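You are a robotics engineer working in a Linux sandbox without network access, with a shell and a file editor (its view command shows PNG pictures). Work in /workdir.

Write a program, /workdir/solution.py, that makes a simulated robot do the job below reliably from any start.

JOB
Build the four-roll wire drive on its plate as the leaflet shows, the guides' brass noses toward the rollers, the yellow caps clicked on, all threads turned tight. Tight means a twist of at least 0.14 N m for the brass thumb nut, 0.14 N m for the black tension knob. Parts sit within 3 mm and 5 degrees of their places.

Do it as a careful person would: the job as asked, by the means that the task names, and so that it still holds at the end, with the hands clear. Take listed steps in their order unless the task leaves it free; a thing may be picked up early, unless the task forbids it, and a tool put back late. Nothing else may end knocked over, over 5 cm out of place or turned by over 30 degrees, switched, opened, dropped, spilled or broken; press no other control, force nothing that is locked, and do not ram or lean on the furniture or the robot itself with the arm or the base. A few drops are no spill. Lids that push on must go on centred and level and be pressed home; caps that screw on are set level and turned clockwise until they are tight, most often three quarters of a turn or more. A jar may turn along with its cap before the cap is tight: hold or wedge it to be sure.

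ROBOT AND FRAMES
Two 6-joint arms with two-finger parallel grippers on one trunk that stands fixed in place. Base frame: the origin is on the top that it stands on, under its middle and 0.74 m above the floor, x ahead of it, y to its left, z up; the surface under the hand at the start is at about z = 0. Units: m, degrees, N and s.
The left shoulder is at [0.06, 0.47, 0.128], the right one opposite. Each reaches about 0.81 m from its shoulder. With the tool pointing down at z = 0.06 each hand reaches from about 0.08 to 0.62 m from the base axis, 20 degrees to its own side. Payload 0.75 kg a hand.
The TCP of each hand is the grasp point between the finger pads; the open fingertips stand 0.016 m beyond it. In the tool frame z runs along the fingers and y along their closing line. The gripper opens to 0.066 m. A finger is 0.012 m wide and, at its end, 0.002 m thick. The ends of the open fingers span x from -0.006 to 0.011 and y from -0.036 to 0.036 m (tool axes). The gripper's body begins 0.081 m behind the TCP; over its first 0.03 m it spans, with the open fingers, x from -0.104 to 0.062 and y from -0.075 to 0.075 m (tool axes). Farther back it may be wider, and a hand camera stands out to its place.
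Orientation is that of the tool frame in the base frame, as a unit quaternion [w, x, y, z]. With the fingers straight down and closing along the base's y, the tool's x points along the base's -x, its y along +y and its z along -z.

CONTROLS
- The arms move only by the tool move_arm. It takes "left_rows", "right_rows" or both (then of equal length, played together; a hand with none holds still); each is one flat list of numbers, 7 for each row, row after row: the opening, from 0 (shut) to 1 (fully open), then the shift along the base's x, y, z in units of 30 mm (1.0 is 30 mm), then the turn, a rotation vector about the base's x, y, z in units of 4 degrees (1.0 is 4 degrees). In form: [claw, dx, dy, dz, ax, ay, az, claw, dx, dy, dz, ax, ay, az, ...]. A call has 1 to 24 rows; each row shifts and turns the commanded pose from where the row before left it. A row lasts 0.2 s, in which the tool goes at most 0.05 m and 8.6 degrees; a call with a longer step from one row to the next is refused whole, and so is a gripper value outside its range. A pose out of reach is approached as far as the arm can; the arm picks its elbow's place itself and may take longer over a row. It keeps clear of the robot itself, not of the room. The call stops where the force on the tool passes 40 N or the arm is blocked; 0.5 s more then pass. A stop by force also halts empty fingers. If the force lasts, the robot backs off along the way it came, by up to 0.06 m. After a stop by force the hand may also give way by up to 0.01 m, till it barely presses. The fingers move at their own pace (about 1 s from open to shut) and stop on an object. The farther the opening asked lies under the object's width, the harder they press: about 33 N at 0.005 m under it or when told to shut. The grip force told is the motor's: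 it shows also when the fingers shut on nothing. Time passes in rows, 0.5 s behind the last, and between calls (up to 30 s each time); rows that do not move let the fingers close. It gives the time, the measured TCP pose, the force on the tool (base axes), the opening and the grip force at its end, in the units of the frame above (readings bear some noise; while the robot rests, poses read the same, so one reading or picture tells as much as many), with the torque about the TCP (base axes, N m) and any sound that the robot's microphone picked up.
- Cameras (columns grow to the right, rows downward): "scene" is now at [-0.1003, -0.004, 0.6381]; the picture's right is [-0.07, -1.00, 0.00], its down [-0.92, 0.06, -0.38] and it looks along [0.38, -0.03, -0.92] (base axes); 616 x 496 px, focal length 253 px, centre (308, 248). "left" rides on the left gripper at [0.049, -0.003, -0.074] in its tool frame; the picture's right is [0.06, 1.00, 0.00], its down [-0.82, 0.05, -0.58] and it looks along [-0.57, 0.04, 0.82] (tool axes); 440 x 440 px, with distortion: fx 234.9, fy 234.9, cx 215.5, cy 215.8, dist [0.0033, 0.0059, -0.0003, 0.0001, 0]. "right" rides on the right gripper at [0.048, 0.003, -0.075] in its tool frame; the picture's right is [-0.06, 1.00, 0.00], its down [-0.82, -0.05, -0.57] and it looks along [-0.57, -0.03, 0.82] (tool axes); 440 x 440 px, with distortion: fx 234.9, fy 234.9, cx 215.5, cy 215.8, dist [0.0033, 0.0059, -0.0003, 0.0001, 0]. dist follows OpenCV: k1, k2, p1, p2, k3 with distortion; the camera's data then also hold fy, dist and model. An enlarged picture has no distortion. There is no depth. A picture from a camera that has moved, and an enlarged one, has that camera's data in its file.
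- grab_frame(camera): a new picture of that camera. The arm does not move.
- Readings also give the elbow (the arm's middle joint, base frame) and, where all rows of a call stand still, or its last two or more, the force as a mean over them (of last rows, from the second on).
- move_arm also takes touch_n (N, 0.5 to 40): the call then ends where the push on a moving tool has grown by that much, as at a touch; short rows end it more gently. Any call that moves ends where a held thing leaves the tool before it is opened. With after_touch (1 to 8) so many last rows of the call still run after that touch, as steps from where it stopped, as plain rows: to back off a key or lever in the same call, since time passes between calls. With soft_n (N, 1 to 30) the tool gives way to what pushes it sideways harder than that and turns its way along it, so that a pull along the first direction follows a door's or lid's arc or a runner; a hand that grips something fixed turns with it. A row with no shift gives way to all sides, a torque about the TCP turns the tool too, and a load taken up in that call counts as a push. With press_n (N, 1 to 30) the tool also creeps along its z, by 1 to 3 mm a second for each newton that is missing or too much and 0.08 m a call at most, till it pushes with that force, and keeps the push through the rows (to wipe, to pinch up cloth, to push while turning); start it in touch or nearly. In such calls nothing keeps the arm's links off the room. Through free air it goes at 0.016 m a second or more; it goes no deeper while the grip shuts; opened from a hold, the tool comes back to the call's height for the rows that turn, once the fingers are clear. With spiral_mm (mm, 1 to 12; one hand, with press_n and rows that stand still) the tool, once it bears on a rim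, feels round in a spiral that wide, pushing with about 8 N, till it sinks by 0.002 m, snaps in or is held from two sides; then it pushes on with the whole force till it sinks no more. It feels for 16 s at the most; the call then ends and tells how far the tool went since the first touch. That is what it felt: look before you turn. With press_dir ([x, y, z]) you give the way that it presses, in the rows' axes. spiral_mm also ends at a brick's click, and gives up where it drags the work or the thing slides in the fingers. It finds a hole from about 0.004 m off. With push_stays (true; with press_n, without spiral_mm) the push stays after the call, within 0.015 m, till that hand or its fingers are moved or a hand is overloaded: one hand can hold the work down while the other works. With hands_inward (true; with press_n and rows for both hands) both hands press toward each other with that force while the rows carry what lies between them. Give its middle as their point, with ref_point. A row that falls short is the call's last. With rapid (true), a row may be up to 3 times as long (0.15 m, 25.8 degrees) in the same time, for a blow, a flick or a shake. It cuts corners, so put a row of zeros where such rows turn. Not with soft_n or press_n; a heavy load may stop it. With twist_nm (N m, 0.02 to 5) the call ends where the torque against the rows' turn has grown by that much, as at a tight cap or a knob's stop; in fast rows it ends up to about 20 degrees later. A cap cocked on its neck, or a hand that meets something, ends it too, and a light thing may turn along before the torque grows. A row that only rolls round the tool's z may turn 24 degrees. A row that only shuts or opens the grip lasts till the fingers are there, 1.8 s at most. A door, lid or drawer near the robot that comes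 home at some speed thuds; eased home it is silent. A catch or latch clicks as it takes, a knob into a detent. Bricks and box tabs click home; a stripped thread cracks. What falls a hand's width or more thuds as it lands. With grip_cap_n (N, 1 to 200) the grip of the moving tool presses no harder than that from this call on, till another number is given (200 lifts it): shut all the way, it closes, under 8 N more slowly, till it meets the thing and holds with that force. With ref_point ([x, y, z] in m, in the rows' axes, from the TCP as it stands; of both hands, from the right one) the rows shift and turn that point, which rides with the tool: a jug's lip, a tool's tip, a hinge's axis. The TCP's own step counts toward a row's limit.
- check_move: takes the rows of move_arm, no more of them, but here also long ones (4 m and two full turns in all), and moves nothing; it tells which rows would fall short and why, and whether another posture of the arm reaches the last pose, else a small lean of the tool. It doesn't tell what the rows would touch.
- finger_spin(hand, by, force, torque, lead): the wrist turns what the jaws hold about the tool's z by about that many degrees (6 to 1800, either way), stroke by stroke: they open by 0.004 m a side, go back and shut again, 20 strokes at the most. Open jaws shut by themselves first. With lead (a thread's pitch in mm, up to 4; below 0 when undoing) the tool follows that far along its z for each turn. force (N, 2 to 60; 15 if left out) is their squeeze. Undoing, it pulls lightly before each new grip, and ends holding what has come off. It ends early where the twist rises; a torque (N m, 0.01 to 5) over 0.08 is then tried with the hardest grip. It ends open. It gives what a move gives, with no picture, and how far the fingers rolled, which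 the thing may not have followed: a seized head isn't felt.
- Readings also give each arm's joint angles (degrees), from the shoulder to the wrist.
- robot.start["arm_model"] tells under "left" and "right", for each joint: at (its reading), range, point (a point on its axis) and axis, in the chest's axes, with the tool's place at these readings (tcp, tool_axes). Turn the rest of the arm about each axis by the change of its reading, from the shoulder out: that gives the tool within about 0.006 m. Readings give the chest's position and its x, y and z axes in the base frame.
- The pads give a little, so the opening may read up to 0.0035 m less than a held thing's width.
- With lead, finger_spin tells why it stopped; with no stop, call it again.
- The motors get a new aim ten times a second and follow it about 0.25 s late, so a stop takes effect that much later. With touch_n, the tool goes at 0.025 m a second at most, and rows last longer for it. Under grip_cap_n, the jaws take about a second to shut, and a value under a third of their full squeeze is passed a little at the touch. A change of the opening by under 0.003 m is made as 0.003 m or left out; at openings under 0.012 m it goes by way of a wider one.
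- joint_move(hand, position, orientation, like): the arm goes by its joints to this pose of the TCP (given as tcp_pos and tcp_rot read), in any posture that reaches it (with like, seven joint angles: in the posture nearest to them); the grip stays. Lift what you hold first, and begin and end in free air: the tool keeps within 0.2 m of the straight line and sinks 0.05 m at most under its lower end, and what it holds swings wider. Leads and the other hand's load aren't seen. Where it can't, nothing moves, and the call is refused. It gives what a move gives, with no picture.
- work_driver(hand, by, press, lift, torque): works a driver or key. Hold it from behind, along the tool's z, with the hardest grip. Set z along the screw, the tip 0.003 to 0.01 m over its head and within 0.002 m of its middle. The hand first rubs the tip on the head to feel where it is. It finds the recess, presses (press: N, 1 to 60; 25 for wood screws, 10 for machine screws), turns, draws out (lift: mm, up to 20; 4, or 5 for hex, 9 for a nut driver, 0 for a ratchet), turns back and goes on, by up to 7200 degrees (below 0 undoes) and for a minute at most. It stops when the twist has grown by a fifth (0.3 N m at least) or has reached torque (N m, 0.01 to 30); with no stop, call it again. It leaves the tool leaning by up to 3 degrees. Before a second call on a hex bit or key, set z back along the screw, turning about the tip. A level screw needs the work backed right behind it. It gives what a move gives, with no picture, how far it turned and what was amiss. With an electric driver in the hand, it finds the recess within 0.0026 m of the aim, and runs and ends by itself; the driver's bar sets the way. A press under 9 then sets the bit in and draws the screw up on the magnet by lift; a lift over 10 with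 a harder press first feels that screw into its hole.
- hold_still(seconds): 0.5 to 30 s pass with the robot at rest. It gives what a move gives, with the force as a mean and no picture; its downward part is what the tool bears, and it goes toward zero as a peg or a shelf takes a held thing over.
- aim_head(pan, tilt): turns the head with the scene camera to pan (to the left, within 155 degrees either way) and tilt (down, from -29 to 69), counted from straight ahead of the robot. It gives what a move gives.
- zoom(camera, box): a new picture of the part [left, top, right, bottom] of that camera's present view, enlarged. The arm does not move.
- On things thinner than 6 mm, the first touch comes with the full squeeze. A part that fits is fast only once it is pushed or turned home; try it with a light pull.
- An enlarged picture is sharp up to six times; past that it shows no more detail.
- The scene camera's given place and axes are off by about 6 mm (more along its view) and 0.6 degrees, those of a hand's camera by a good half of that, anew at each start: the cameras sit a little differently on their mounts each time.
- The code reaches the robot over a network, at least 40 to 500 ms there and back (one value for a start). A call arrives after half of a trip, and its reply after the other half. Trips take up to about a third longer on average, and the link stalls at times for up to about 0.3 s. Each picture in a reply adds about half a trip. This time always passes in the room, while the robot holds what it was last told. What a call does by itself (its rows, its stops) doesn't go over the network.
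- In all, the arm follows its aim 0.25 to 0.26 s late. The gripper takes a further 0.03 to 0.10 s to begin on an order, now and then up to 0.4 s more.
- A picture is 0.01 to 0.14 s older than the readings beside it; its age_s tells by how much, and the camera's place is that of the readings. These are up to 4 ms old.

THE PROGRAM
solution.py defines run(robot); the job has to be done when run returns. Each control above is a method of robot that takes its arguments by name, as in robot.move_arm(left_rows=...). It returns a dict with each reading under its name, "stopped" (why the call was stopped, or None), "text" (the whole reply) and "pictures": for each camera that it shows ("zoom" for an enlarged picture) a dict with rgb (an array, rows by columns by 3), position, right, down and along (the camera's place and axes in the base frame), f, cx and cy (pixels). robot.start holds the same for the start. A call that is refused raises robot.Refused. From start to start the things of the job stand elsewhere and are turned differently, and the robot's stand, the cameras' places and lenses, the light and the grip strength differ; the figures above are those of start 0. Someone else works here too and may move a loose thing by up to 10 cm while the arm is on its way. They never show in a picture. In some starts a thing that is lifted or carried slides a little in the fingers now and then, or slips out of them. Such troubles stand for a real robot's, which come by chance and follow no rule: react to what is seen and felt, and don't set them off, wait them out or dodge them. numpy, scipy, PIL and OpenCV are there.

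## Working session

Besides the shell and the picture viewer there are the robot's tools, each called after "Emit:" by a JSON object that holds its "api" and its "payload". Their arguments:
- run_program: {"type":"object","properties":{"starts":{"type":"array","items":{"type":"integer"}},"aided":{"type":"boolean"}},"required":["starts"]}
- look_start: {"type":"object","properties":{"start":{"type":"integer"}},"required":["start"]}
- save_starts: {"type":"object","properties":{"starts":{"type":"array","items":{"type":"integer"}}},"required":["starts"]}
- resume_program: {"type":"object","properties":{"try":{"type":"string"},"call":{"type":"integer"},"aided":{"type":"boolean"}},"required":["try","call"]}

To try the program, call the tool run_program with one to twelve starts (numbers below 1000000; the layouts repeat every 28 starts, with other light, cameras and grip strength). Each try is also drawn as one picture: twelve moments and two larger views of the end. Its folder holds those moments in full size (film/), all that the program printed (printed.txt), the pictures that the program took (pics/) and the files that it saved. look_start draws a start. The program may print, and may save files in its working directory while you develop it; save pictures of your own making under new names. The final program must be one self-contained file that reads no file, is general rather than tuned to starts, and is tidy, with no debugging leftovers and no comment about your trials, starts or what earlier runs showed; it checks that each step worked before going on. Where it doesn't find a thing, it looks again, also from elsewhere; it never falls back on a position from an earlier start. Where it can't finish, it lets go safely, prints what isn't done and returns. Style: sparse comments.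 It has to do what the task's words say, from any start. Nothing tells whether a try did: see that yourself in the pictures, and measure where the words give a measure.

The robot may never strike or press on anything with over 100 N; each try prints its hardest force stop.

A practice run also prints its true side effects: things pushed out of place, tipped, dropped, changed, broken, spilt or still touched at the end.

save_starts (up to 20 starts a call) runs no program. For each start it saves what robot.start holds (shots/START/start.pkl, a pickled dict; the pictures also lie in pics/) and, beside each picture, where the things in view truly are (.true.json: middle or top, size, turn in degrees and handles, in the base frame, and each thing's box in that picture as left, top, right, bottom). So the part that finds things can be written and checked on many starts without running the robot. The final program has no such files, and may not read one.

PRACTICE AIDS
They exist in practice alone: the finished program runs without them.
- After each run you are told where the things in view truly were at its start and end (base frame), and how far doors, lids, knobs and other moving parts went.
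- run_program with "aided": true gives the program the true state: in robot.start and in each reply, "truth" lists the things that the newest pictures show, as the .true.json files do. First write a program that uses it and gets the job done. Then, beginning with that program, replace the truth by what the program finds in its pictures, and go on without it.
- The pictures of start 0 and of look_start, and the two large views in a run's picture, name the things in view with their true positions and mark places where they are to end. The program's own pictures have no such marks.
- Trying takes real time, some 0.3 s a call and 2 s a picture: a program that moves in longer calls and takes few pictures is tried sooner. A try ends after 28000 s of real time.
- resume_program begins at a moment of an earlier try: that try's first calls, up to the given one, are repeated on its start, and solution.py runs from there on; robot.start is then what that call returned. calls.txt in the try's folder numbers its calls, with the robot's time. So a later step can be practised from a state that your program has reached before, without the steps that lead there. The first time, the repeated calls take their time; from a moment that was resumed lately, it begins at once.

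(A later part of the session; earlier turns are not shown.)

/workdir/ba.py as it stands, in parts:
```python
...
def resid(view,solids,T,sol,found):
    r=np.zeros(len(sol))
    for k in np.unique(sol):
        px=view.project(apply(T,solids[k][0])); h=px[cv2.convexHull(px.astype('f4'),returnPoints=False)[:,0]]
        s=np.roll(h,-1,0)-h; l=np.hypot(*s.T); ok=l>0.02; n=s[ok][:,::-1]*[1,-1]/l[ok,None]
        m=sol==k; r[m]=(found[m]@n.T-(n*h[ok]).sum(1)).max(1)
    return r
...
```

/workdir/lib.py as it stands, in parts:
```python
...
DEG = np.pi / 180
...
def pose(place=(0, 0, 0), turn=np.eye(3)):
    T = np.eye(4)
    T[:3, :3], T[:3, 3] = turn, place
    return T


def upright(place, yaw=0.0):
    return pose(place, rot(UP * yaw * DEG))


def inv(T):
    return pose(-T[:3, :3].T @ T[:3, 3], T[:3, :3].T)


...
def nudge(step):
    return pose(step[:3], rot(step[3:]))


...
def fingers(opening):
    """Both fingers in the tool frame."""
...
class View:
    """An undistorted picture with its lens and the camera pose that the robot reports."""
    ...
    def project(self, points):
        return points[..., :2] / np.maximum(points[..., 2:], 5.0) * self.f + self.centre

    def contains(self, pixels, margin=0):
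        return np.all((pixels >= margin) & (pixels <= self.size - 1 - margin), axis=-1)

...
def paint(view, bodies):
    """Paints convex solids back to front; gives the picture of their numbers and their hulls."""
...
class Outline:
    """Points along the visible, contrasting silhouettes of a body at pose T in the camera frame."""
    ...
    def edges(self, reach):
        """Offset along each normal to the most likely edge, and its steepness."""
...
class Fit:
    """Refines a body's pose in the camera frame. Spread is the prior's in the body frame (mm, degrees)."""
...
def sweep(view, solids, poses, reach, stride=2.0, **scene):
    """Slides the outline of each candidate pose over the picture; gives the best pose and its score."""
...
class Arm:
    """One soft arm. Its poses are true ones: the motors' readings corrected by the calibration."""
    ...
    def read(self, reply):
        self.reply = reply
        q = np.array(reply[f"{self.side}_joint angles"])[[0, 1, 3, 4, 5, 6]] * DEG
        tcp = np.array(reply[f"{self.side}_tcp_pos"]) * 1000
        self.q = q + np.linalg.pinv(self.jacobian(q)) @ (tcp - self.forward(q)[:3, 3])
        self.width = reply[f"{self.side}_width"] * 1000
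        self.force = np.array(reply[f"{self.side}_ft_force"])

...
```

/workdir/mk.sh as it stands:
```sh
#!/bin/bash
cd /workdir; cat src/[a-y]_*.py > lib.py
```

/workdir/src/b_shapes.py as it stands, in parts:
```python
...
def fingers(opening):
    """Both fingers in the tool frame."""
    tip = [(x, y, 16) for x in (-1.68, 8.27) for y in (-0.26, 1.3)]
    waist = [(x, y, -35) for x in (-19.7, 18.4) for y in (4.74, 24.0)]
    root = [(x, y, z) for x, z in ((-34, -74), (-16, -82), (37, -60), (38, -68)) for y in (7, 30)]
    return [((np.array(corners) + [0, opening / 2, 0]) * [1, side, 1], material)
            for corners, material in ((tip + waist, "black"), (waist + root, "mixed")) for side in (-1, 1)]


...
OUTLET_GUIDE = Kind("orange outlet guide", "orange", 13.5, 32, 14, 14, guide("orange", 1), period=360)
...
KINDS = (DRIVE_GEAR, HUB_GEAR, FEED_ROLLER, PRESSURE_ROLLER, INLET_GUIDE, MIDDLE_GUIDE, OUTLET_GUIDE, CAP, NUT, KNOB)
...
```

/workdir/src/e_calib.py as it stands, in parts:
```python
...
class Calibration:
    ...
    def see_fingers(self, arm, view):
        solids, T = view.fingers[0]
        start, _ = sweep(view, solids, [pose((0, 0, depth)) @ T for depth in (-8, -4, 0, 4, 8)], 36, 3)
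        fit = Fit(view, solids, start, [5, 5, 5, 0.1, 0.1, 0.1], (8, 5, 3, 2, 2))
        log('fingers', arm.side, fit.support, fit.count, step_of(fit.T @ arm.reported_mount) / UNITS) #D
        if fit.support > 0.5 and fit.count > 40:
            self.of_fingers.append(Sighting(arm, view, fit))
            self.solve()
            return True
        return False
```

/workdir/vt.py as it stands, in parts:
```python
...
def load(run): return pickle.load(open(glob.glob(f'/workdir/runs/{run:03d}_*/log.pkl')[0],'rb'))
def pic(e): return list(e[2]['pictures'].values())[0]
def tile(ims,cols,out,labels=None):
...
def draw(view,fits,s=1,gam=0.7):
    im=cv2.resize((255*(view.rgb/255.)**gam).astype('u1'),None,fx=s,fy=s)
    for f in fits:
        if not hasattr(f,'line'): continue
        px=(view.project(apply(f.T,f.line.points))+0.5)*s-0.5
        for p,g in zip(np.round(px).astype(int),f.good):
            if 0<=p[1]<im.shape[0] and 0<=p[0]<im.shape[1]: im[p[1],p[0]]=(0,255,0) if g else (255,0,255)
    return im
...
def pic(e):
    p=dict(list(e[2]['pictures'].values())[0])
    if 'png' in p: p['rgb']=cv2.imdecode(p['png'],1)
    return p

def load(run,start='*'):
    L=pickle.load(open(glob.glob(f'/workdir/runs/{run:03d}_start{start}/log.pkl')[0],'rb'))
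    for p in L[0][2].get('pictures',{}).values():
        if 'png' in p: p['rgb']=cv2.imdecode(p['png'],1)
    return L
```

```bash
cd /workdir; cat runs/008_start0/dev.txt; grep -v follow runs/008_start1/dev.txt
```

```text
[5 0] plate 0.98 425 [322.72 -72.23  38.79   0.31  -0.33   0.2 ]
[8 0] fingers left 0.95 190 [ 1.53 -6.57 -3.46 -0.02  0.01 -0.11]
[9 10]    follow left 11 q [ 64. -11. 115.  -0.  61.  -0.] way [ 1.  1. -1.  1. -1. -1.] lag [-0.44  0.18  1.14 -0.22  0.06  0.08] dq [-0.16 -0.06  0.24 -0.1  -0.09 -0.2 ] err [ 0.8   1.33 -1.  ]
[10 0] fingers left 0.89 174 [ 1.51 -6.23 -5.01 -0.07 -0.01 -0.11]
[10 0] see plate 1.0 58 [-20.62 -18.59   7.99  -1.91   0.96  -1.21]
[11 14]    follow left 11 q [ 56.  35.  53.   0.  92. -78.] way [-1.  1. -1.  1.  1. -1.] lag [ 0.33  0.94  0.38 -0.08  0.01  0.26] dq [ 0.05  0.46 -0.67  0.1   0.16  0.1 ] err [ 0.34 -1.98 -0.7 ]
[12 0] see plate 0.95 162 [-20.02 -14.03   7.05  -2.54   1.68  -2.24]
[12 0] calib [-0.73  0.08  0.03 -2.75  1.06  1.34  0.   -0.   -0.   -1.52  6.47  3.89  0.04 -0.01  0.1   0.   -0.    0.   -0.    0.   -0.    0.    0.    0.    0.    0.    0.    0.   -0.    0.   -1.07  1.15 -0.   -0.07]
[13 18]    follow left 11 q [65. 23. 75.  3. 81. -2.] way [ 1. -1.  1.  1. -1.  1.] lag [-0.31  1.7   0.24 -0.14 -0.06 -0.44] dq [ 0.07 -0.13  0.24 -0.02 -0.16 -0.16] err [-0.64  0.27 -0.17]
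[14 0] see plate 0.99 158 [ 1.8  -2.79 -0.79 -0.09 -0.33  0.11]
[14 0] calib [-0.21 -0.24  0.58 -2.79  0.73  2.22 -0.   -0.    0.01 -1.51  6.45  3.78  0.09 -0.01  0.1   0.   -0.   -0.    0.   -0.   -0.   -0.    0.   -0.   -0.    0.    0.    0.   -0.    0.   -3.66 -1.09 -0.01  0.36]
[15 22]    follow left 11 q [72. 35. 52.  3. 91. 76.] way [ 1.  1. -1.  0.  1.  1.] lag [-0.29  0.77  0.54  0.11  0.2  -0.46] dq [ 0.05  0.11 -0.32  0.12  0.26 -0.08] err [-0.79 -0.44  0.74]
[16 0] see plate 0.99 128 [ 2.94 -0.26 -1.39 -0.07 -0.53 -0.12]
[16 0] calib [ 0.02  0.22 -0.2  -2.81  0.99  2.62 -0.03 -0.    0.01 -1.49  6.41  3.66  0.15 -0.    0.1   0.   -0.   -0.   -0.   -0.   -0.   -0.    0.   -0.   -0.   -0.    0.   -0.    0.   -0.   -3.53 -3.63 -0.02  0.51]
[17 25]    follow left 7 q [64. 12. 85.  3. 81. 22.] way [-1. -1.  1.  0. -1. -1.] lag [ 0.17  1.72  0.16 -0.02 -0.25  0.34] dq [-0.14  0.13  0.01 -0.01 -0.25  0.12] err [ 1.36 -0.38 -0.99]
[18 0] see plate 0.98 125 [ 0.91 -1.25 -0.35 -0.2  -0.5   0.02]
[18 0] calib [-0.    0.06  0.06 -2.78  0.95  2.58 -0.04 -0.    0.01 -1.47  6.41  3.64  0.17  0.    0.11 -0.    0.   -0.   -0.   -0.    0.    0.    0.    0.    0.   -0.    0.   -0.   -0.   -0.   -3.85 -2.86 -0.02  0.5 ]
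[20 28]    follow left 1 q [64. 13. 85.  3. 82. 22.] way [0. 1. 0. 0. 1. 0.] lag [-0.1   0.29  0.58 -0.04  0.31 -0.16] dq [-0.06 -0.28  0.16 -0.04  0.21 -0.09] err [-0.19  1.67  1.21]
[20 28] inch (0, 0, -8) [-0.23  1.76  1.32]
[21 29]    follow left 1 q [64. 13. 85.  3. 82. 22.] way [ 0.  0.  0. -1. -1.  0.] lag [-0.08  1.    0.42  0.16 -0.01 -0.07] dq [-0.04 -0.03 -0.    0.04  0.14  0.  ] err [-0.1   0.5   0.24]
[21 29] inch (1, 0, 0) [-0.1   0.5   0.23]
[22 31]    follow left 1 q [64. 13. 85.  3. 82. 22.] way [0. 0. 0. 0. 1. 0.] lag [-0.03  1.02  0.57  0.01  0.05 -0.07] dq [ 0.01 -0.01  0.15  0.   -0.18  0.  ] err [-0.1  -0.   -0.71]
[22 31] inch (-0.5, 1, 0) [-0.1   0.   -0.68]
[23 32]    follow left 1 q [64. 13. 85.  3. 82. 22.] way [ 0.  1.  0.  1. -1.  0.] lag [-0.02  0.37  0.4  -0.1  -0.08 -0.07] dq [ 0.02 -0.03 -0.01  0.03 -0.02  0.  ] err [-0.2  -0.21  0.3 ]
[23 32] inch (0, -0.6, -3) [-0.2 -0.2  0.3]
[24 34]    follow left 1 q [64. 14. 85.  3. 82. 22.] way [ 0.  1.  0. -1.  1.  0.] lag [-0.05  0.3   0.4   0.19  0.14 -0.07] dq [-0.01 -0.08 -0.02  0.04  0.02  0.  ] err [-0.1 -0.   0.7]
[24 34] inch (0.4, 0.3, -2) [-0.1   0.    0.73]
[25 35]    follow left 1 q [64. 13. 85.  3. 82. 22.] way [ 0. -1.  0.  0. -1.  0.] lag [-0.07  1.49  0.5   0.11 -0.23 -0.07] dq [-0.03 -0.17  0.09  0.08 -0.16  0.  ] err [ 0.   -0.11  0.8 ]
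[25 35] inch (0, 0, 3) [-0.01 -0.1   0.74]
[26 39]    follow left 13 q [  0. -23. 118.   3.  84.  -3.] way [-1. -1.  1.  1.  1. -1.] lag [0.24 0.57 0.12 0.12 0.32 0.17] dq [ 0.01 -0.42 -0.03  0.23  0.18 -0.12] err [-1.05 -0.85  1.96]
[27 0] fingers right 1.0 208 [-1.33  0.69 -5.06  0.    0.03 -0.07]
[28 43]    follow right 9 q [ 57. -38. 135.   0.  67.  -0.] way [ 1. -1.  1.  1. -1. -1.] lag [-0.22  0.47  0.26 -0.11 -0.03  0.08] dq [ 0.06 -0.51  0.26  0.01 -0.18 -0.2 ] err [-0.65 -0.54  0.5 ]
[29 0] fingers right 0.9 211 [-1.32  1.1  -6.86 -0.02  0.04 -0.09]
[29 0] see plate 0.94 48 [ -4.37  -3.23 -12.4    1.4    2.18  -0.82]
[30 47]    follow right 11 q [65. 15. 85. -0. 80. 78.] way [ 1.  1. -1. -1.  1.  1.] lag [-0.23  0.2   1.03  0.05  0.12 -0.38] dq [ 0.01 -0.17  0.13 -0.07  0.27 -0.1 ] err [-0.56 -1.48  0.6 ]
[31 0] see plate 0.99 174 [-10.02 -13.18  -2.71   0.03   3.18  -1.85]
[31 0] calib [ 0.14  0.09  0.02 -2.78  0.95  2.6  -0.05 -0.    0.01 -1.48  6.41  3.64  0.17  0.    0.11  1.57  1.07 -1.34 -2.86 -1.09  0.31 -0.    0.    0.    1.32 -0.8   5.52  0.   -0.03  0.07 -5.1  -3.64 -0.03  0.38]
[32 51]    follow right 11 q [ 55.   5. 100.   3.  76.   0.] way [-1. -1.  1.  1. -1. -1.] lag [ 0.34  1.44  0.07 -0.05  0.08  0.47] dq [ 0.06  0.11 -0.08  0.06  0.03  0.31] err [-0.31  0.57 -0.34]
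[33 0] see plate 0.99 183 [ 1.35  0.77  1.16  0.15  0.15 -0.1 ]
[33 0] calib [ 0.    0.2  -0.15 -2.77  0.97  2.73 -0.09 -0.    0.01 -1.51  6.43  3.65  0.17 -0.01  0.1   1.52  1.04 -1.11 -3.12 -1.35 -0.04 -0.05 -0.01 -0.02  1.37 -0.79  5.53  0.02  0.01  0.09 -3.32 -3.6  -0.03  0.67]
[34 55]    follow right 11 q [ 47.  15.  85.   3.  82. -78.] way [-1.  1. -1.  1.  1. -1.] lag [ 0.26  0.58  0.68 -0.11  0.35  0.2 ] dq [-0.05  0.32 -0.3  -0.03  0.34 -0.14] err [ 0.53 -0.12 -0.81]
[35 0] see plate 0.89 220 [ 0.17 -0.57 -0.34  0.22 -0.27  0.03]
[35 0] calib [ 0.15  0.22 -0.18 -2.77  0.98  2.75 -0.1  -0.    0.01 -1.51  6.43  3.65  0.17 -0.02  0.1   1.63  0.86 -0.9  -3.1  -1.32  0.22 -0.05 -0.01 -0.02  1.37 -0.79  5.54  0.02  0.02  0.09 -4.62 -4.34 -0.04  0.56]
[36 59]    follow right 8 q [ 55.  -5. 107.   3.  79. -25.] way [ 1. -1.  1. -1. -1.  1.] lag [-0.25  0.97  0.43 -0.12 -0.03 -0.22] dq [-0.02 -0.26  0.33 -0.2  -0.09  0.12] err [-0.15 -1.55 -0.21]
[37 0] see plate 0.97 140 [ 0.22  0.53  0.84  0.08  0.16 -0.01]
[37 0] calib [ 0.24  0.25 -0.23 -2.77  0.99  2.79 -0.11 -0.    0.01 -1.52  6.43  3.66  0.17 -0.02  0.1   1.69  0.67 -0.63 -3.11 -1.41  0.32 -0.1  -0.   -0.02  1.4  -0.8   5.51  0.03  0.03  0.1  -5.37 -4.9  -0.03  0.51]
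[39 61]    follow right 1 q [ 55.  -4. 107.   3.  79. -25.] way [0. 1. 0. 0. 1. 0.] lag [ 0.09  0.17  0.54 -0.01 -0.01 -0.11] dq [ 0.07 -0.11 -0.01  0.05 -0.2  -0.11] err [-0.08  0.86  0.64]
[39 61] inch (0, 0, -8) [-0.18  0.76  0.46]
[40 63]    follow right 1 q [ 55.  -4. 107.   3.  79. -25.] way [ 0.  0.  0. -1. -1.  0.] lag [ 0.01  0.59  0.56 -0.01 -0.04 -0.  ] dq [-0.01 -0.06  0.01  0.03 -0.05  0.  ] err [-0.    0.09  0.27]
[40 63] inch (1, 0, 0) [-0.01  0.14  0.26]
[41 64]    follow right 1 q [ 55.  -4. 107.   3.  79. -25.] way [ 0.  0.  0.  1. -1.  0.] lag [ 0.04  0.67  0.56 -0.07 -0.08 -0.  ] dq [ 0.02  0.02  0.02  0.02 -0.05  0.  ] err [-0.1   0.2  -0.23]
[41 64] inch (-0.5, 1, 0) [-0.15  0.18 -0.24]
[42 66]    follow right 1 q [ 55.  -3. 107.   3.  79. -25.] way [ 0.  1.  0. -1.  1.  0.] lag [-0.01  0.17  0.53  0.06  0.03 -0.  ] dq [-0.03 -0.04 -0.01  0.08 -0.04  0.  ] err [0.01 0.21 0.29]
[42 66] inch (0, -0.6, -3) [0.01 0.18 0.22]
[43 67]    follow right 1 q [ 55.  -3. 107.   3.  79. -25.] way [ 0.  1.  0. -1. -1.  0.] lag [ 0.05 -0.02  0.56 -0.01  0.07 -0.  ] dq [ 0.03 -0.21  0.02 -0.04  0.12  0.  ] err [-0.4 -0.5  1.1]
[43 67] inch (0.4, 0.3, -2) [-0.39 -0.49  1.09]
[44 69]    follow right 1 q [ 55.  -4. 107.   3.  79. -25.] way [ 0. -1.  0.  0. -1.  0.] lag [-0.02  1.04  0.54  0.04 -0.11 -0.  ] dq [-0.03 -0.04 -0.    0.08 -0.13  0.  ] err [0.21 0.41 0.2 ]
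[44 69] inch (0, 0, 3) [0.19 0.41 0.28]
[45 72]    follow right 12 q [ -2. -23. 118.   3.  86.   0.] way [-1. -1.  1.  0.  1.  1.] lag [ 0.33  0.7   0.16 -0.08 -0.12  0.06] dq [ 0.05 -0.06 -0.13 -0.05 -0.16  0.32] err [ 1.   -0.    0.87]
[45 72] [317.37 -77.16  39.97] 0.71
[45 72] [[-0.04  0.77 -0.69 -1.26  0.11  0.18]
 [ 0.17  0.5   3.16 -0.84  0.24  0.13]
 [-0.43  0.33 -1.61 -0.29 -0.46 -0.32]
 [-0.56 -0.19  3.27 -0.12 -0.58 -0.02]
 [ 0.74 -0.75 -0.21  0.17  0.52 -0.83]
 [ 0.08 -0.04 -0.45  0.77 -0.44 -0.51]
 [-1.28 -0.19 -1.55  1.12  0.64  0.1 ]
 [ 0.07 -1.13 -0.36  1.09 -0.01 -0.33]
 [ 0.96  0.61  0.04  0.48 -0.43  0.19]
 [ 0.36 -0.14 -0.11  0.17  0.1  -0.23]
 [-0.1   0.09 -0.16  0.23 -0.02  0.56]
 [ 0.37 -0.86  0.14  0.04 -0.16 -0.38]]
[5 0] plate 0.98 428 [322.53 116.33  36.84  -0.19  -0.85   0.18]
[8 0] fingers left 0.95 191 [-0.29  4.46  4.96  0.   -0.03  0.1 ]
[10 0] fingers left 0.89 177 [-0.21  4.73  3.73  0.02 -0.05  0.12]
[10 0] see plate 1.0 53 [-3.7   5.26 -4.19  1.17 -1.16 -1.34]
[12 0] see plate 0.97 228 [-4.97  8.19 -1.84  1.68 -0.63 -1.37]
[12 0] calib [-0.64  0.3  -0.35  1.62 -0.74  0.37 -0.    0.    0.    0.26 -4.52 -4.65 -0.01  0.04 -0.1   0.   -0.    0.   -0.    0.   -0.    0.   -0.    0.   -0.   -0.   -0.    0.   -0.   -0.   -2.16  0.61  0.    0.  ]
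[14 0] see plate 0.98 181 [-0.4  -0.02 -0.16 -0.21 -0.15  0.05]
[14 0] calib [-0.62  0.4  -0.54  1.54 -0.41  0.4   0.01  0.    0.    0.25 -4.51 -4.62 -0.03  0.04 -0.1  -0.    0.    0.    0.    0.    0.   -0.   -0.   -0.    0.    0.   -0.   -0.    0.   -0.   -2.62  1.13  0.    0.01]
[16 0] see plate 0.97 163 [-0.7  -0.13 -0.62  0.01 -0.16 -0.05]
[16 0] calib [-0.76 -0.01 -0.02  1.51 -0.54  0.2   0.01  0.    0.    0.26 -4.5  -4.59 -0.03  0.03 -0.11  0.    0.   -0.   -0.   -0.    0.   -0.   -0.    0.    0.   -0.   -0.    0.   -0.    0.   -3.39  3.39  0.   -0.07]
[18 0] see plate 0.98 129 [-0.36 -0.14 -0.16 -0.04 -0.2  -0.02]
[18 0] calib [-0.68  0.05 -0.11  1.5  -0.48  0.34  0.01  0.    0.    0.24 -4.5  -4.58 -0.03  0.02 -0.11  0.   -0.   -0.    0.   -0.    0.    0.   -0.   -0.   -0.    0.    0.   -0.    0.   -0.   -3.63  2.93 -0.   -0.02]
[20 31] inch (0, 0, -8) [-0.23 -0.53  0.55]
[21 33] inch (1, 0, 0) [-0.19 -0.59  0.  ]
[22 34] inch (-0.5, 1, 0) [-0.32  0.29  0.19]
[23 36] inch (0, -0.6, -3) [-0.8   0.88  1.19]
[24 37] inch (0.4, 0.3, -2) [ 0.09  0.01 -0.84]
[25 39] inch (0, 0, 3) [ 0.5  -0.39 -0.28]
[27 0] fingers right 1.0 202 [-1.52 -0.32  2.08 -0.02  0.03  0.15]
[29 0] fingers right 0.89 180 [-1.53 -0.09  1.03 -0.03  0.05  0.17]
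[29 0] see plate 1.0 47 [ 2.94 -1.25  2.61  0.16 -0.25 -1.68]
[31 0] see plate 0.99 75 [ 0.93 -3.4   3.37 -0.18 -0.87 -1.87]
[31 0] calib [-0.52  0.04 -0.09  1.5  -0.49  0.33  0.01  0.    0.    0.24 -4.5  -4.59 -0.03  0.02 -0.11 -0.53  0.15  0.14  0.75 -0.11 -2.11  0.   -0.    0.    1.52  0.26 -1.81  0.02 -0.04 -0.15 -4.7   2.27 -0.   -0.19]
[33 0] see plate 0.97 134 [-0.82  0.87 -0.09  0.04  0.09 -0.21]
[33 0] calib [-0.51 -0.07  0.06  1.48 -0.52  0.25  0.04  0.    0.    0.26 -4.5  -4.61 -0.03  0.03 -0.11 -0.53  0.13  0.28  0.67 -0.33 -2.17  0.02  0.    0.    1.5   0.24 -1.87  0.05 -0.07 -0.16 -5.12  2.76 -0.01 -0.29]
[35 0] see plate 0.86 85 [-0.22 -2.75  3.19 -1.24 -0.23  0.33]
[35 0] calib [-0.53 -0.08  0.07  1.48 -0.53  0.24  0.04  0.    0.    0.26 -4.51 -4.61 -0.03  0.03 -0.11 -0.36  0.19  0.4   0.41 -0.61 -1.81  0.07  0.   -0.    1.49  0.25 -1.82  0.01 -0.06 -0.16 -5.04  2.88 -0.01 -0.29]
[37 0] see plate 0.98 82 [ 0.06  0.73 -0.29  0.07 -0.18 -0.21]
[37 0] calib [-0.48 -0.1   0.1   1.47 -0.54  0.22  0.04  0.    0.    0.27 -4.51 -4.61 -0.03  0.03 -0.1  -0.31  0.18  0.42  0.4  -0.57 -1.73  0.07  0.   -0.    1.49  0.24 -1.84  0.02 -0.05 -0.16 -5.42  2.8  -0.01 -0.35]
[39 66] inch (0, 0, -8) [1.   0.05 2.76]
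[40 67] inch (1, 0, 0) [0.2  0.29 0.09]
[41 69] inch (-0.5, 1, 0) [ 0.6 -0.7  0. ]
[42 70] inch (0, -0.6, -3) [-0.02  0.76 -2.71]
[43 72] inch (0.4, 0.3, -2) [-0.21 -0.21  0.09]
[44 73] inch (0, 0, 3) [ 0.51  0.51 -1.6 ]
[45 78] [317.1  119.12  39.99] -0.18
[45 78] [[ 0.08 -0.03 -1.11  0.2   0.    0.  ]
 [-0.11 -0.24  1.69  0.06  0.13 -0.14]
 [ 0.17  0.17 -0.81  0.04  0.11  0.08]
 [ 0.11 -0.01  1.64  0.11 -0.06 -0.11]
 [-0.19 -0.3   0.5  -0.68 -0.    0.31]
 [-0.28  0.13 -0.21  0.16 -0.35 -0.18]
 [ 0.24 -0.02 -0.2   0.67  0.09  0.  ]
 [ 0.39  0.62  0.21  0.35 -0.11 -0.27]
 [ 0.2  -0.39 -0.48  0.76  0.18 -0.16]
 [-0.52  0.45 -1.49  0.97  0.86  0.05]
 [ 0.22 -0.22  1.64 -3.68 -0.67 -0.34]
 [-0.43 -0.13 -0.08  0.54  0.65 -0.11]]
```

```bash
cd /workdir && cat > t9.py <<'E'
from vt import *
L=load(8,0)
tile([pic(L[i])['rgb'] for i in(19,38,5,8,10,12)],3,'a')
print([(i,e[2].get('left_width'),e[2].get('right_width')) for i,e in enumerate(L) if e[0]=='move_arm'])
E
python t9.py; ls -la --time-style=full-iso runs/008*/log.pkl runs/008*/film.png runs/008*/solution.py
```

```text
[(9, 0.0299, 0.066), (11, 0.066, 0.066), (13, 0.066, 0.066), (15, 0.066, 0.066), (17, 0.066, 0.066), (20, 0.066, 0.066), (21, 0.066, 0.066), (22, 0.066, 0.066), (23, 0.066, 0.066), (24, 0.066, 0.066), (25, 0.066, 0.066), (26, 0.066, 0.066), (28, 0.066, 0.0299), (30, 0.066, 0.066), (32, 0.066, 0.066), (34, 0.066, 0.066), (36, 0.066, 0.066), (39, 0.066, 0.066), (40, 0.066, 0.066), (41, 0.066, 0.066), (42, 0.066, 0.066), (43, 0.066, 0.066), (44, 0.066, 0.066), (45, 0.066, 0.066)]
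-rw-r--r-- 1 agent agent 1061841 1970-01-01 00:00:00.000000000 +0000 runs/008_start0/film.png
-rw-r--r-- 1 agent agent 6003994 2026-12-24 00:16:32.782590284 +0000 runs/008_start0/log.pkl
-rw-r--r-- 1 agent agent   37179 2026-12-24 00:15:20.046030610 +0000 runs/008_start0/solution.py
-rw-r--r-- 1 agent agent 1025216 1970-01-01 00:00:00.000000000 +0000 runs/008_start1/film.png
-rw-r--r-- 1 agent agent 5821589 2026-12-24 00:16:37.912612559 +0000 runs/008_start1/log.pkl
-rw-r--r-- 1 agent agent   37179 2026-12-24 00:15:22.942709598 +0000 runs/008_start1/solution.py
```

View /workdir/v/a.png

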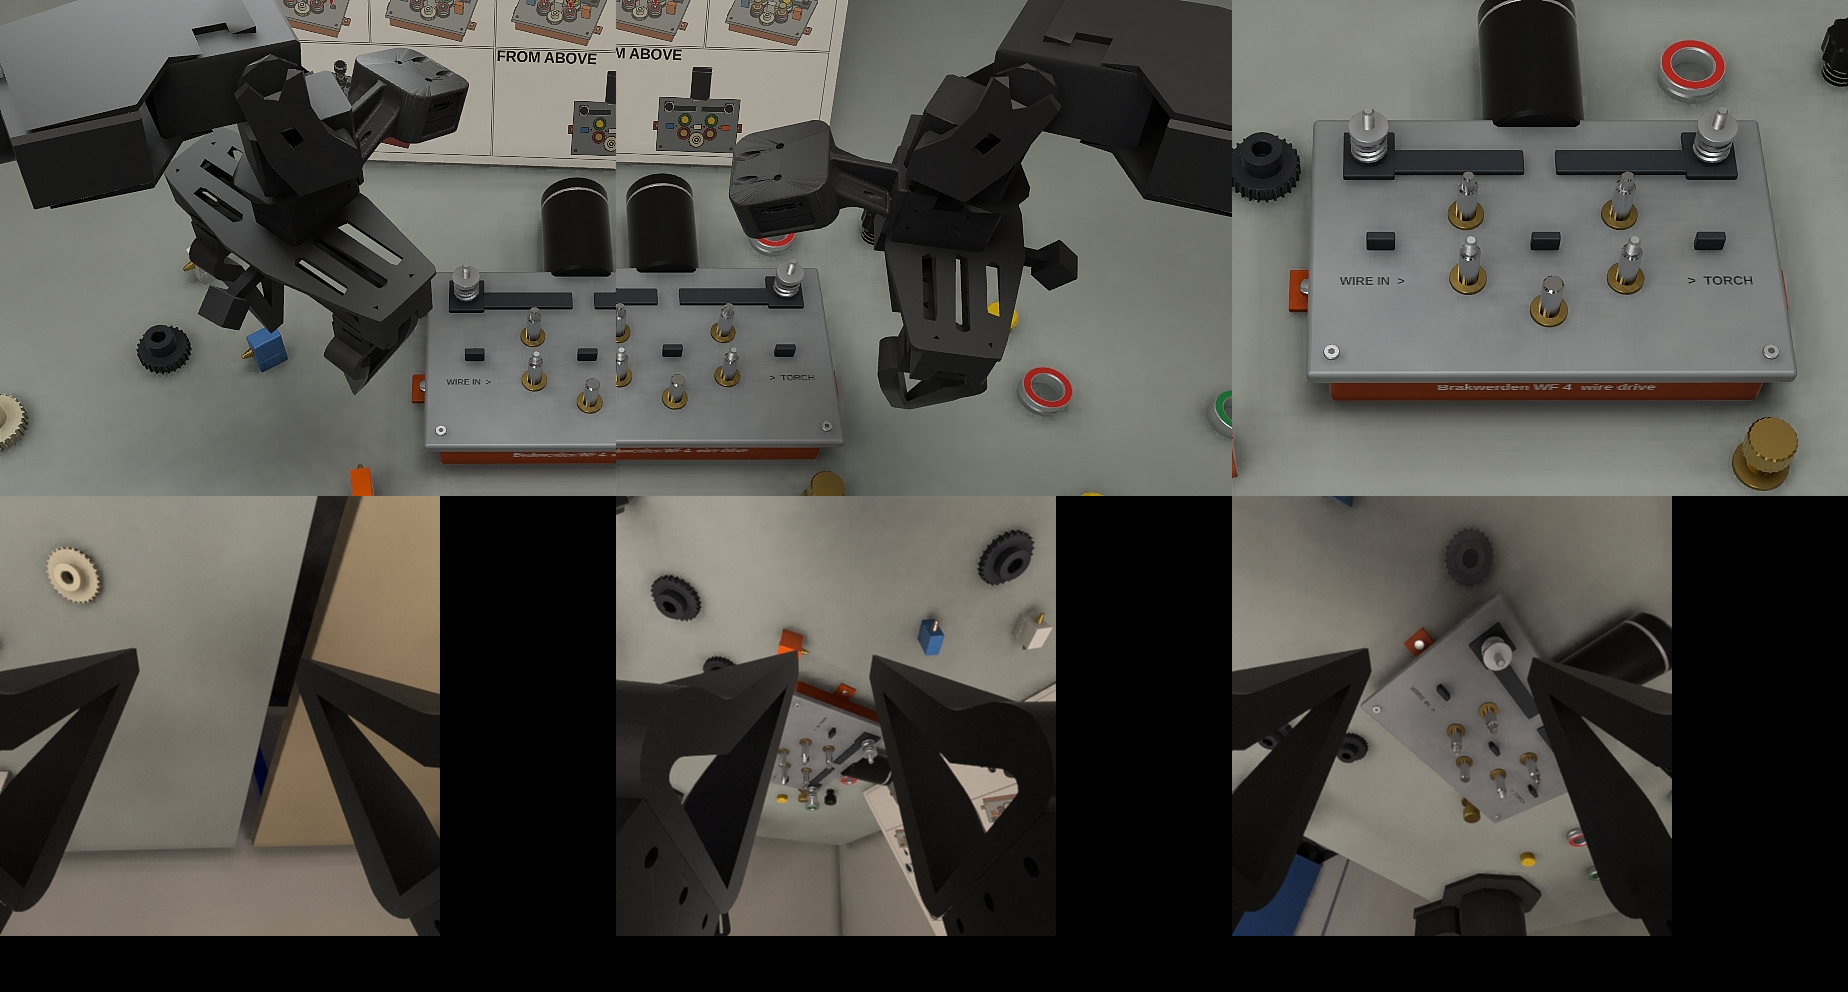

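```bash
cd /workdir && cat > t5.py <<'E'
from ba import *
def fing(p,w):
    S=[]
    for s in(-1,1):
        c=[(x,y,16) for x in(p['x0'],p['x1']) for y in(p['y0'],p['y1'])]+[(x,y,-35) for x in(p['xa'],p['xb']) for y in(p['ya'],p['yb'])]
        S.append(((np.array(c)+[0,w/2,0])*[1,s,1],'black'))
    return S+fingers(w)[2:]
P=dict(x0=-1.68,x1=8.27,y0=-.26,y1=1.3,xa=-19.7,xb=18.4,ya=4.74,yb=24)
keys=list(P); D=[]; x=list(P.values()); hi=0
for run,st_,spec in((5,0,dict(left=(4,7,10,13),right=(20,23,26,29))),(8,0,dict(left=(8,10,12),right=(27,29,31))),(8,1,dict(left=(8,10,12),right=(27,29,31)))):
    L=load(run,st_)
    class R: start=L[0][2]
    for h,ii in spec.items():
        a=Arm(R,h)
        for i in ii:
            w=[e[2][h+'_width'] for e in L[:i] if h+'_width' in e[2]][-1]*1e3
            v=View(pic(L[i])); D.append((hi,a.mount,v,w))
            T,_=sweep(v,fingers(w),[pose((0,0,d))@inv(a.mount) for d in(-8,-4,0,4,8)],36,3)
            f=Fit(v,fingers(w),T,[5,5,5,.1,.1,.1],(8,5,3,2,2)); d=inv(f.T)[:3,3]-a.mount[:3,3]; print(run,st_,h,w,d,f.support)
        x+=list(d)+[0,0,0]; hi+=1
x=np.array(x); x0=x.copy()
def TT(x,hi,M0): return inv(pose(x[8+6*hi:11+6*hi])@M0@nudge(np.r_[0,0,0,x[11+6*hi:14+6*hi]*DEG]))
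for reach in(4,3,2,2):
    obs=[]
    for hi,M0,v,w in D:
        l=Outline(v,fing(dict(zip(keys,x)),w),TT(x,hi,M0)); off,s=l.edges(reach); obs.append((l.solid,l.pixels+l.normals*off[:,None],np.clip((s-1)/8,0,1)))
    f=lambda x:np.concatenate([resid(v,fing(dict(zip(keys,x)),w),TT(x,hi,M0),o[0],o[1])*o[2] for (hi,M0,v,w),o in zip(D,obs)]+[[(x[1]-8.27)*100],x[8:].reshape(-1,6)[:,3:].ravel()*10,(x[:8]-x0[:8])*.3])
    s=least_squares(lambda y:f(y-100),x+100,loss='cauchy',f_scale=reach/3,diff_step=1e-4,max_nfev=10); x=s.x-100
print(x[:8],np.median(abs(s.fun))); print(x[8:].reshape(-1,6))
ims=[]
for k in(0,2,3,9):
    hi,M0,v,w=D[k]; S=fing(dict(zip(keys,x)),w); T=TT(x,hi,M0)
    ims.append(draw(v,[Fit(v,S,T,[1e-3]*6,(2,))],2)[240:760])
tile(ims,2,'a')
E
python t5.py
```

```text
5 0 left 66.0 [-7.44 -1.1  -0.93] 0.9353233830845771
5 0 left 46.0 [-7.63 -1.1  -0.54] 0.9521531100478469
5 0 left 26.0 [-8.06 -1.08  0.67] 0.9585492227979274
5 0 left 13.0 [-9.29 -0.96  4.03] 0.9637305699481865
5 0 right 66.0 [-2.43  1.18  4.6 ] 1.0
5 0 right 46.0 [-2.65  1.15  5.  ] 0.9955555555555555
5 0 right 26.0 [-3.11  1.07  6.25] 1.0
5 0 right 13.0 [-4.64  0.89 10.01] 0.946058091286307
8 0 left 66.0 [-7.44 -1.11 -0.93] 0.945273631840796
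8 0 left 29.9 [-8.05 -1.08  0.58] 0.883248730964467
8 0 left 66.0 [-7.43 -1.13 -0.85] 0.8208955223880597
8 0 right 66.0 [-2.42  1.18  4.54] 0.9952153110047847
8 0 right 29.9 [-3.11  1.09  6.22] 0.905982905982906
8 0 right 66.0 [-2.42  1.19  4.55] 1.0
8 1 left 66.0 [ 6.5  -0.11 -1.5 ] 0.9455445544554455
8 1 left 30.0 [ 6.05 -0.07 -0.43] 0.89
8 1 left 66.0 [ 6.52 -0.13 -1.52] 0.9207920792079208
8 1 right 66.0 [ 0.84  1.58 -1.89] 1.0
8 1 right 30.0 [ 0.37  1.56 -0.74] 0.8811881188118812
8 1 right 66.0 [ 0.84  1.59 -1.88] 0.9800995024875622
[ -1.62   8.27  -0.03   1.73 -20.16  18.52   5.17  24.26] 0.07131589971427843
[[-7.21 -1.15 -1.61  0.11  0.01  0.14]
 [-2.11  1.31  4.08 -0.   -0.09  0.08]
 [-7.22 -1.15 -1.52  0.09  0.02  0.14]
 [-2.11  1.35  4.04 -0.   -0.1   0.08]
 [ 6.99 -0.78 -2.07 -0.1   0.37 -0.14]
 [ 1.19  1.95 -2.44  0.02 -0.24 -0.18]]
```

View /workdir/v/a.png

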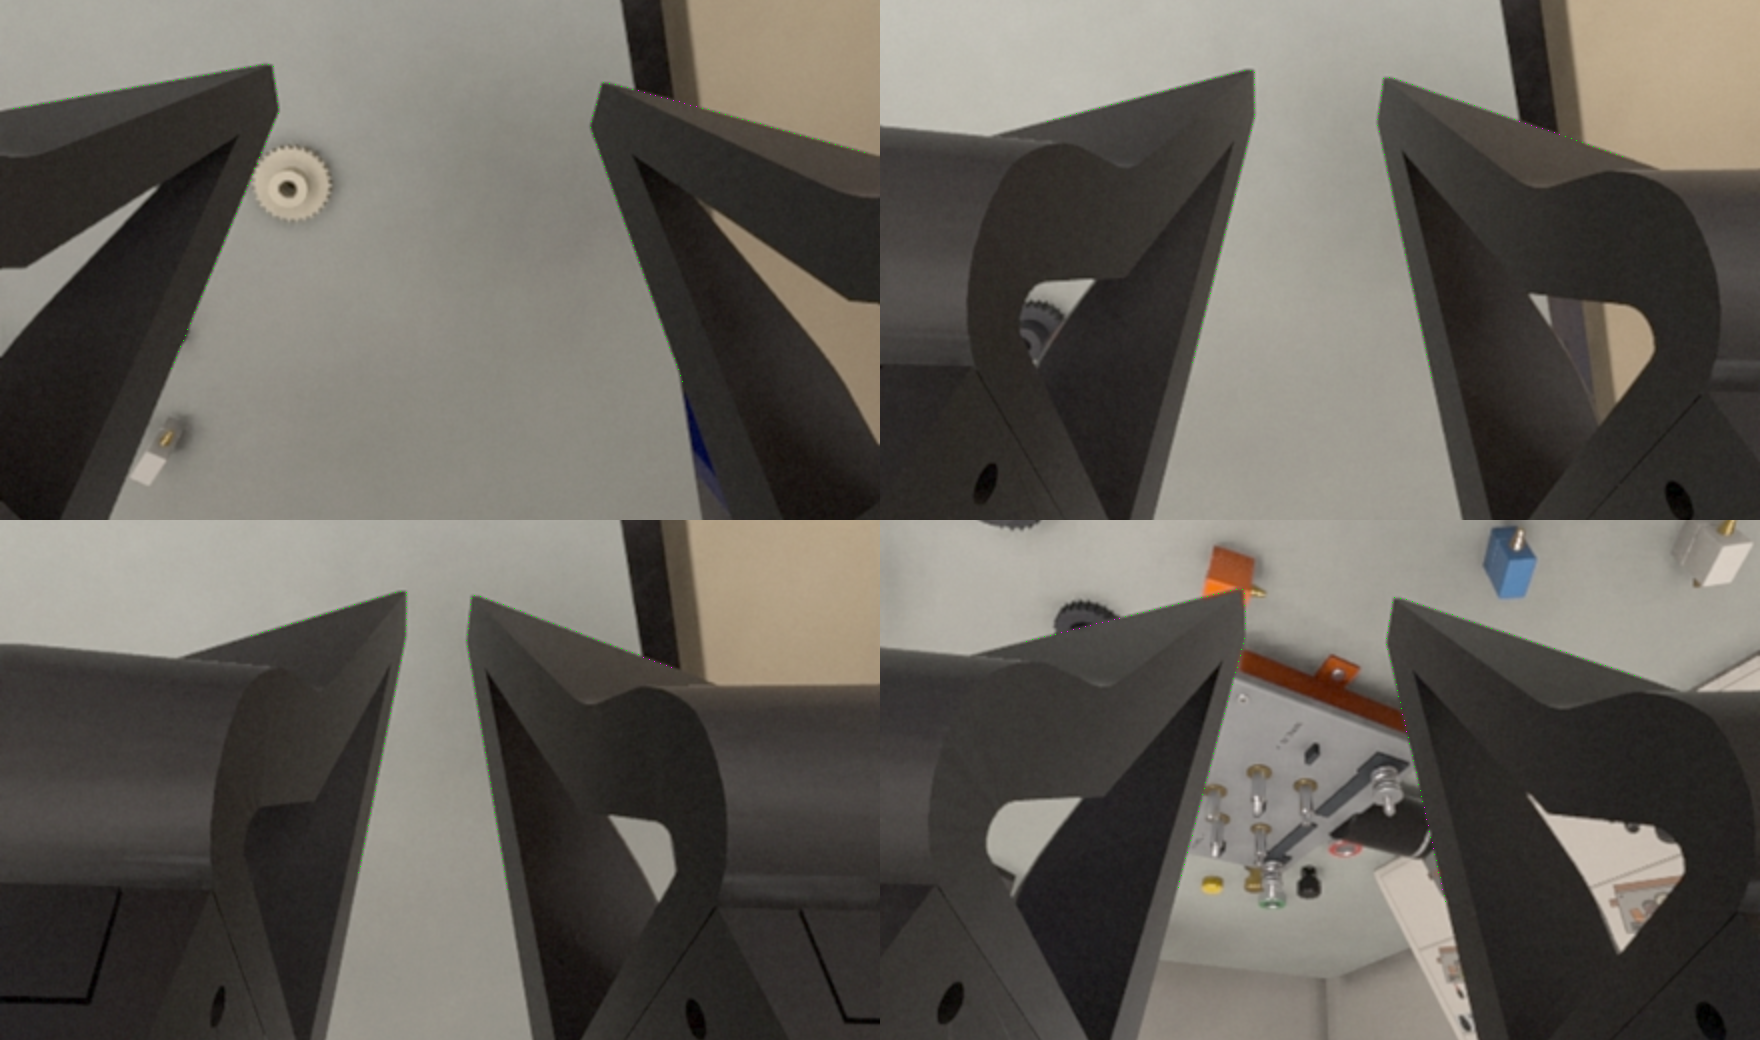

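```bash
cd /workdir && python - <<'E'
s=open('src/b_shapes.py').read()
s=s.replace("for x in (-1.68, 8.27) for y in (-0.26, 1.3)]","for x in (-1.62, 8.27) for y in (0, 1.73)]").replace("for x in (-19.7, 18.4) for y in (4.74, 24.0)]","for x in (-20.16, 18.52) for y in (5.17, 24.26)]")
open('src/b_shapes.py','w').write(s)
s=open('src/e_calib.py').read()
s=s.replace("[5, 5, 5, 0.1, 0.1, 0.1]","[5, 5, 5, 0.4, 0.4, 0.4]")
open('src/e_calib.py','w').write(s)
E
./mk.sh; cat > t10.py <<'E'
from vt import *
def relative(view):
    small=cv2.resize(view.rgb,None,fx=.25,fy=.25,interpolation=cv2.INTER_AREA)
    bg=cv2.resize(cv2.medianBlur(small,31),tuple(view.size)).astype('f4')
    return (view.smooth+1)/(bg+1)
ims=[]
import collections
S=collections.defaultdict(list)
for run,s,ii in((6,1,(4,5)),(6,2,(4,5)),(6,3,(4,5)),(8,0,(6,7))):
    L=load(run,s)
    for i in ii:
        v=View(pic(L[i])); R=relative(v); ims.append(np.clip(R*120,0,255).astype('u1'))
        for t in L[i][2]['truth']:
            k=[k for k in KINDS if k.name==t['name']][0]
            T=inv(v.reported)@upright((*np.array(t['centre'][:2])*1e3,0),t['yaw']+180*(k is OUTLET_GUIDE))
            if not v.contains(v.project(T[:3,3]),30): continue
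            T,_=sweep(v,k.plain,[T],16,1); f=Fit(v,k.plain,T,[5,5,.1,.1,.1,5],(3,2))
            n,_=paint(v,[(k.plain,f.T)]); m=np.isin(n,[j+1 for j,x in enumerate(k.plain) if x[1]==k.material])
            m=cv2.erode(m.astype('u1'),np.ones((2,2)))>0
            S[k.name].append(np.r_[np.median(R[m],0),np.percentile(R[m].mean(1),[15,85]),f.support])
for k,x in S.items(): print(k); print(np.array(x))
tile(ims[::2]+ims[1::2],4,'a')
E
python t10.py
```

```text
cream drive gear
[[1.29 1.21 1.1  1.01 1.31 0.82]
 [1.33 1.25 1.16 1.11 1.34 0.93]
 [1.23 1.14 1.02 0.68 1.27 0.67]
 [1.17 1.09 0.96 0.66 1.22 0.7 ]]
black hub gear
[[0.24 0.23 0.25 0.15 0.3  0.74]
 [0.23 0.22 0.25 0.14 0.29 0.79]
 [0.23 0.23 0.25 0.14 0.29 0.81]
 [0.22 0.21 0.23 0.14 0.3  0.75]
 [0.42 0.4  0.41 0.29 0.47 0.49]
 [0.22 0.21 0.22 0.14 0.28 0.79]
 [0.23 0.22 0.24 0.15 0.29 0.82]
 [0.31 0.3  0.33 0.17 0.35 0.6 ]
 [0.42 0.42 0.45 0.27 0.46 0.52]
 [0.3  0.31 0.34 0.16 0.41 0.53]
 [0.29 0.29 0.33 0.14 0.43 0.64]
 [0.21 0.21 0.24 0.13 0.28 0.62]
 [0.24 0.24 0.27 0.14 0.32 0.68]
 [0.23 0.23 0.26 0.12 0.28 0.83]
 [0.45 0.45 0.49 0.3  0.5  0.59]]
green pressure roller
[[0.53 0.93 0.61 0.64 0.78 1.  ]
 [0.51 0.89 0.61 0.61 0.81 1.  ]
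 [0.45 0.83 0.54 0.56 0.69 1.  ]
 [0.41 0.82 0.51 0.54 0.67 1.  ]
 [0.45 0.87 0.57 0.59 0.77 0.9 ]
 [0.4  0.83 0.52 0.55 0.66 1.  ]
 [0.39 0.79 0.5  0.51 0.67 1.  ]
 [0.41 0.82 0.53 0.55 0.72 1.  ]]
blue inlet guide
[[0.43 0.6  0.76 0.42 0.85 1.  ]
 [0.42 0.61 0.82 0.42 0.82 0.96]
 [0.43 0.56 0.71 0.43 0.83 0.91]
 [0.34 0.47 0.71 0.42 0.83 0.93]]
white middle guide
[[1.44 1.38 1.39 1.24 1.41 0.94]
 [1.41 1.37 1.37 1.23 1.42 0.93]
 [1.51 1.44 1.45 1.36 1.48 1.  ]
 [1.48 1.43 1.44 1.33 1.48 0.95]]
orange outlet guide
[[0.85 0.36 0.11 0.37 0.78 0.65]
 [0.85 0.37 0.14 0.4  0.78 0.87]
 [0.84 0.49 0.22 0.44 0.76 0.94]
 [1.23 0.61 0.23 0.47 0.78 0.88]]
red feed roller
[[1.16 0.44 0.44 0.63 0.78 1.  ]
 [1.19 0.43 0.43 0.64 0.79 1.  ]
 [1.16 0.42 0.4  0.61 0.76 1.  ]
 [1.34 0.64 0.65 0.8  1.07 1.  ]
 [1.19 0.35 0.34 0.61 0.71 1.  ]
 [1.22 0.35 0.34 0.62 0.71 1.  ]
 [1.21 0.45 0.43 0.66 0.8  1.  ]
 [1.11 0.36 0.36 0.57 0.73 1.  ]]
brass thumb nut
[[0.66 0.51 0.26 0.35 0.57 1.  ]
 [0.69 0.55 0.28 0.38 0.59 1.  ]
 [0.69 0.55 0.27 0.37 0.55 1.  ]
 [0.66 0.53 0.26 0.37 0.57 1.  ]
 [0.62 0.48 0.24 0.36 0.53 1.  ]
 [0.68 0.53 0.27 0.35 0.56 1.  ]
 [0.71 0.58 0.34 0.4  0.63 1.  ]]
yellow axle cap
[[1.43 1.16 0.27 0.67 0.98 1.  ]
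 [1.46 1.2  0.25 0.61 1.01 1.  ]
 [1.46 1.21 0.18 0.6  0.99 1.  ]
 [1.45 1.18 0.19 0.63 0.96 1.  ]
 [1.42 1.15 0.23 0.53 0.99 1.  ]
 [1.47 1.18 0.33 0.66 1.01 1.  ]
 [1.42 1.16 0.18 0.54 0.95 1.  ]
 [1.4  1.16 0.18 0.53 0.97 1.  ]]
```

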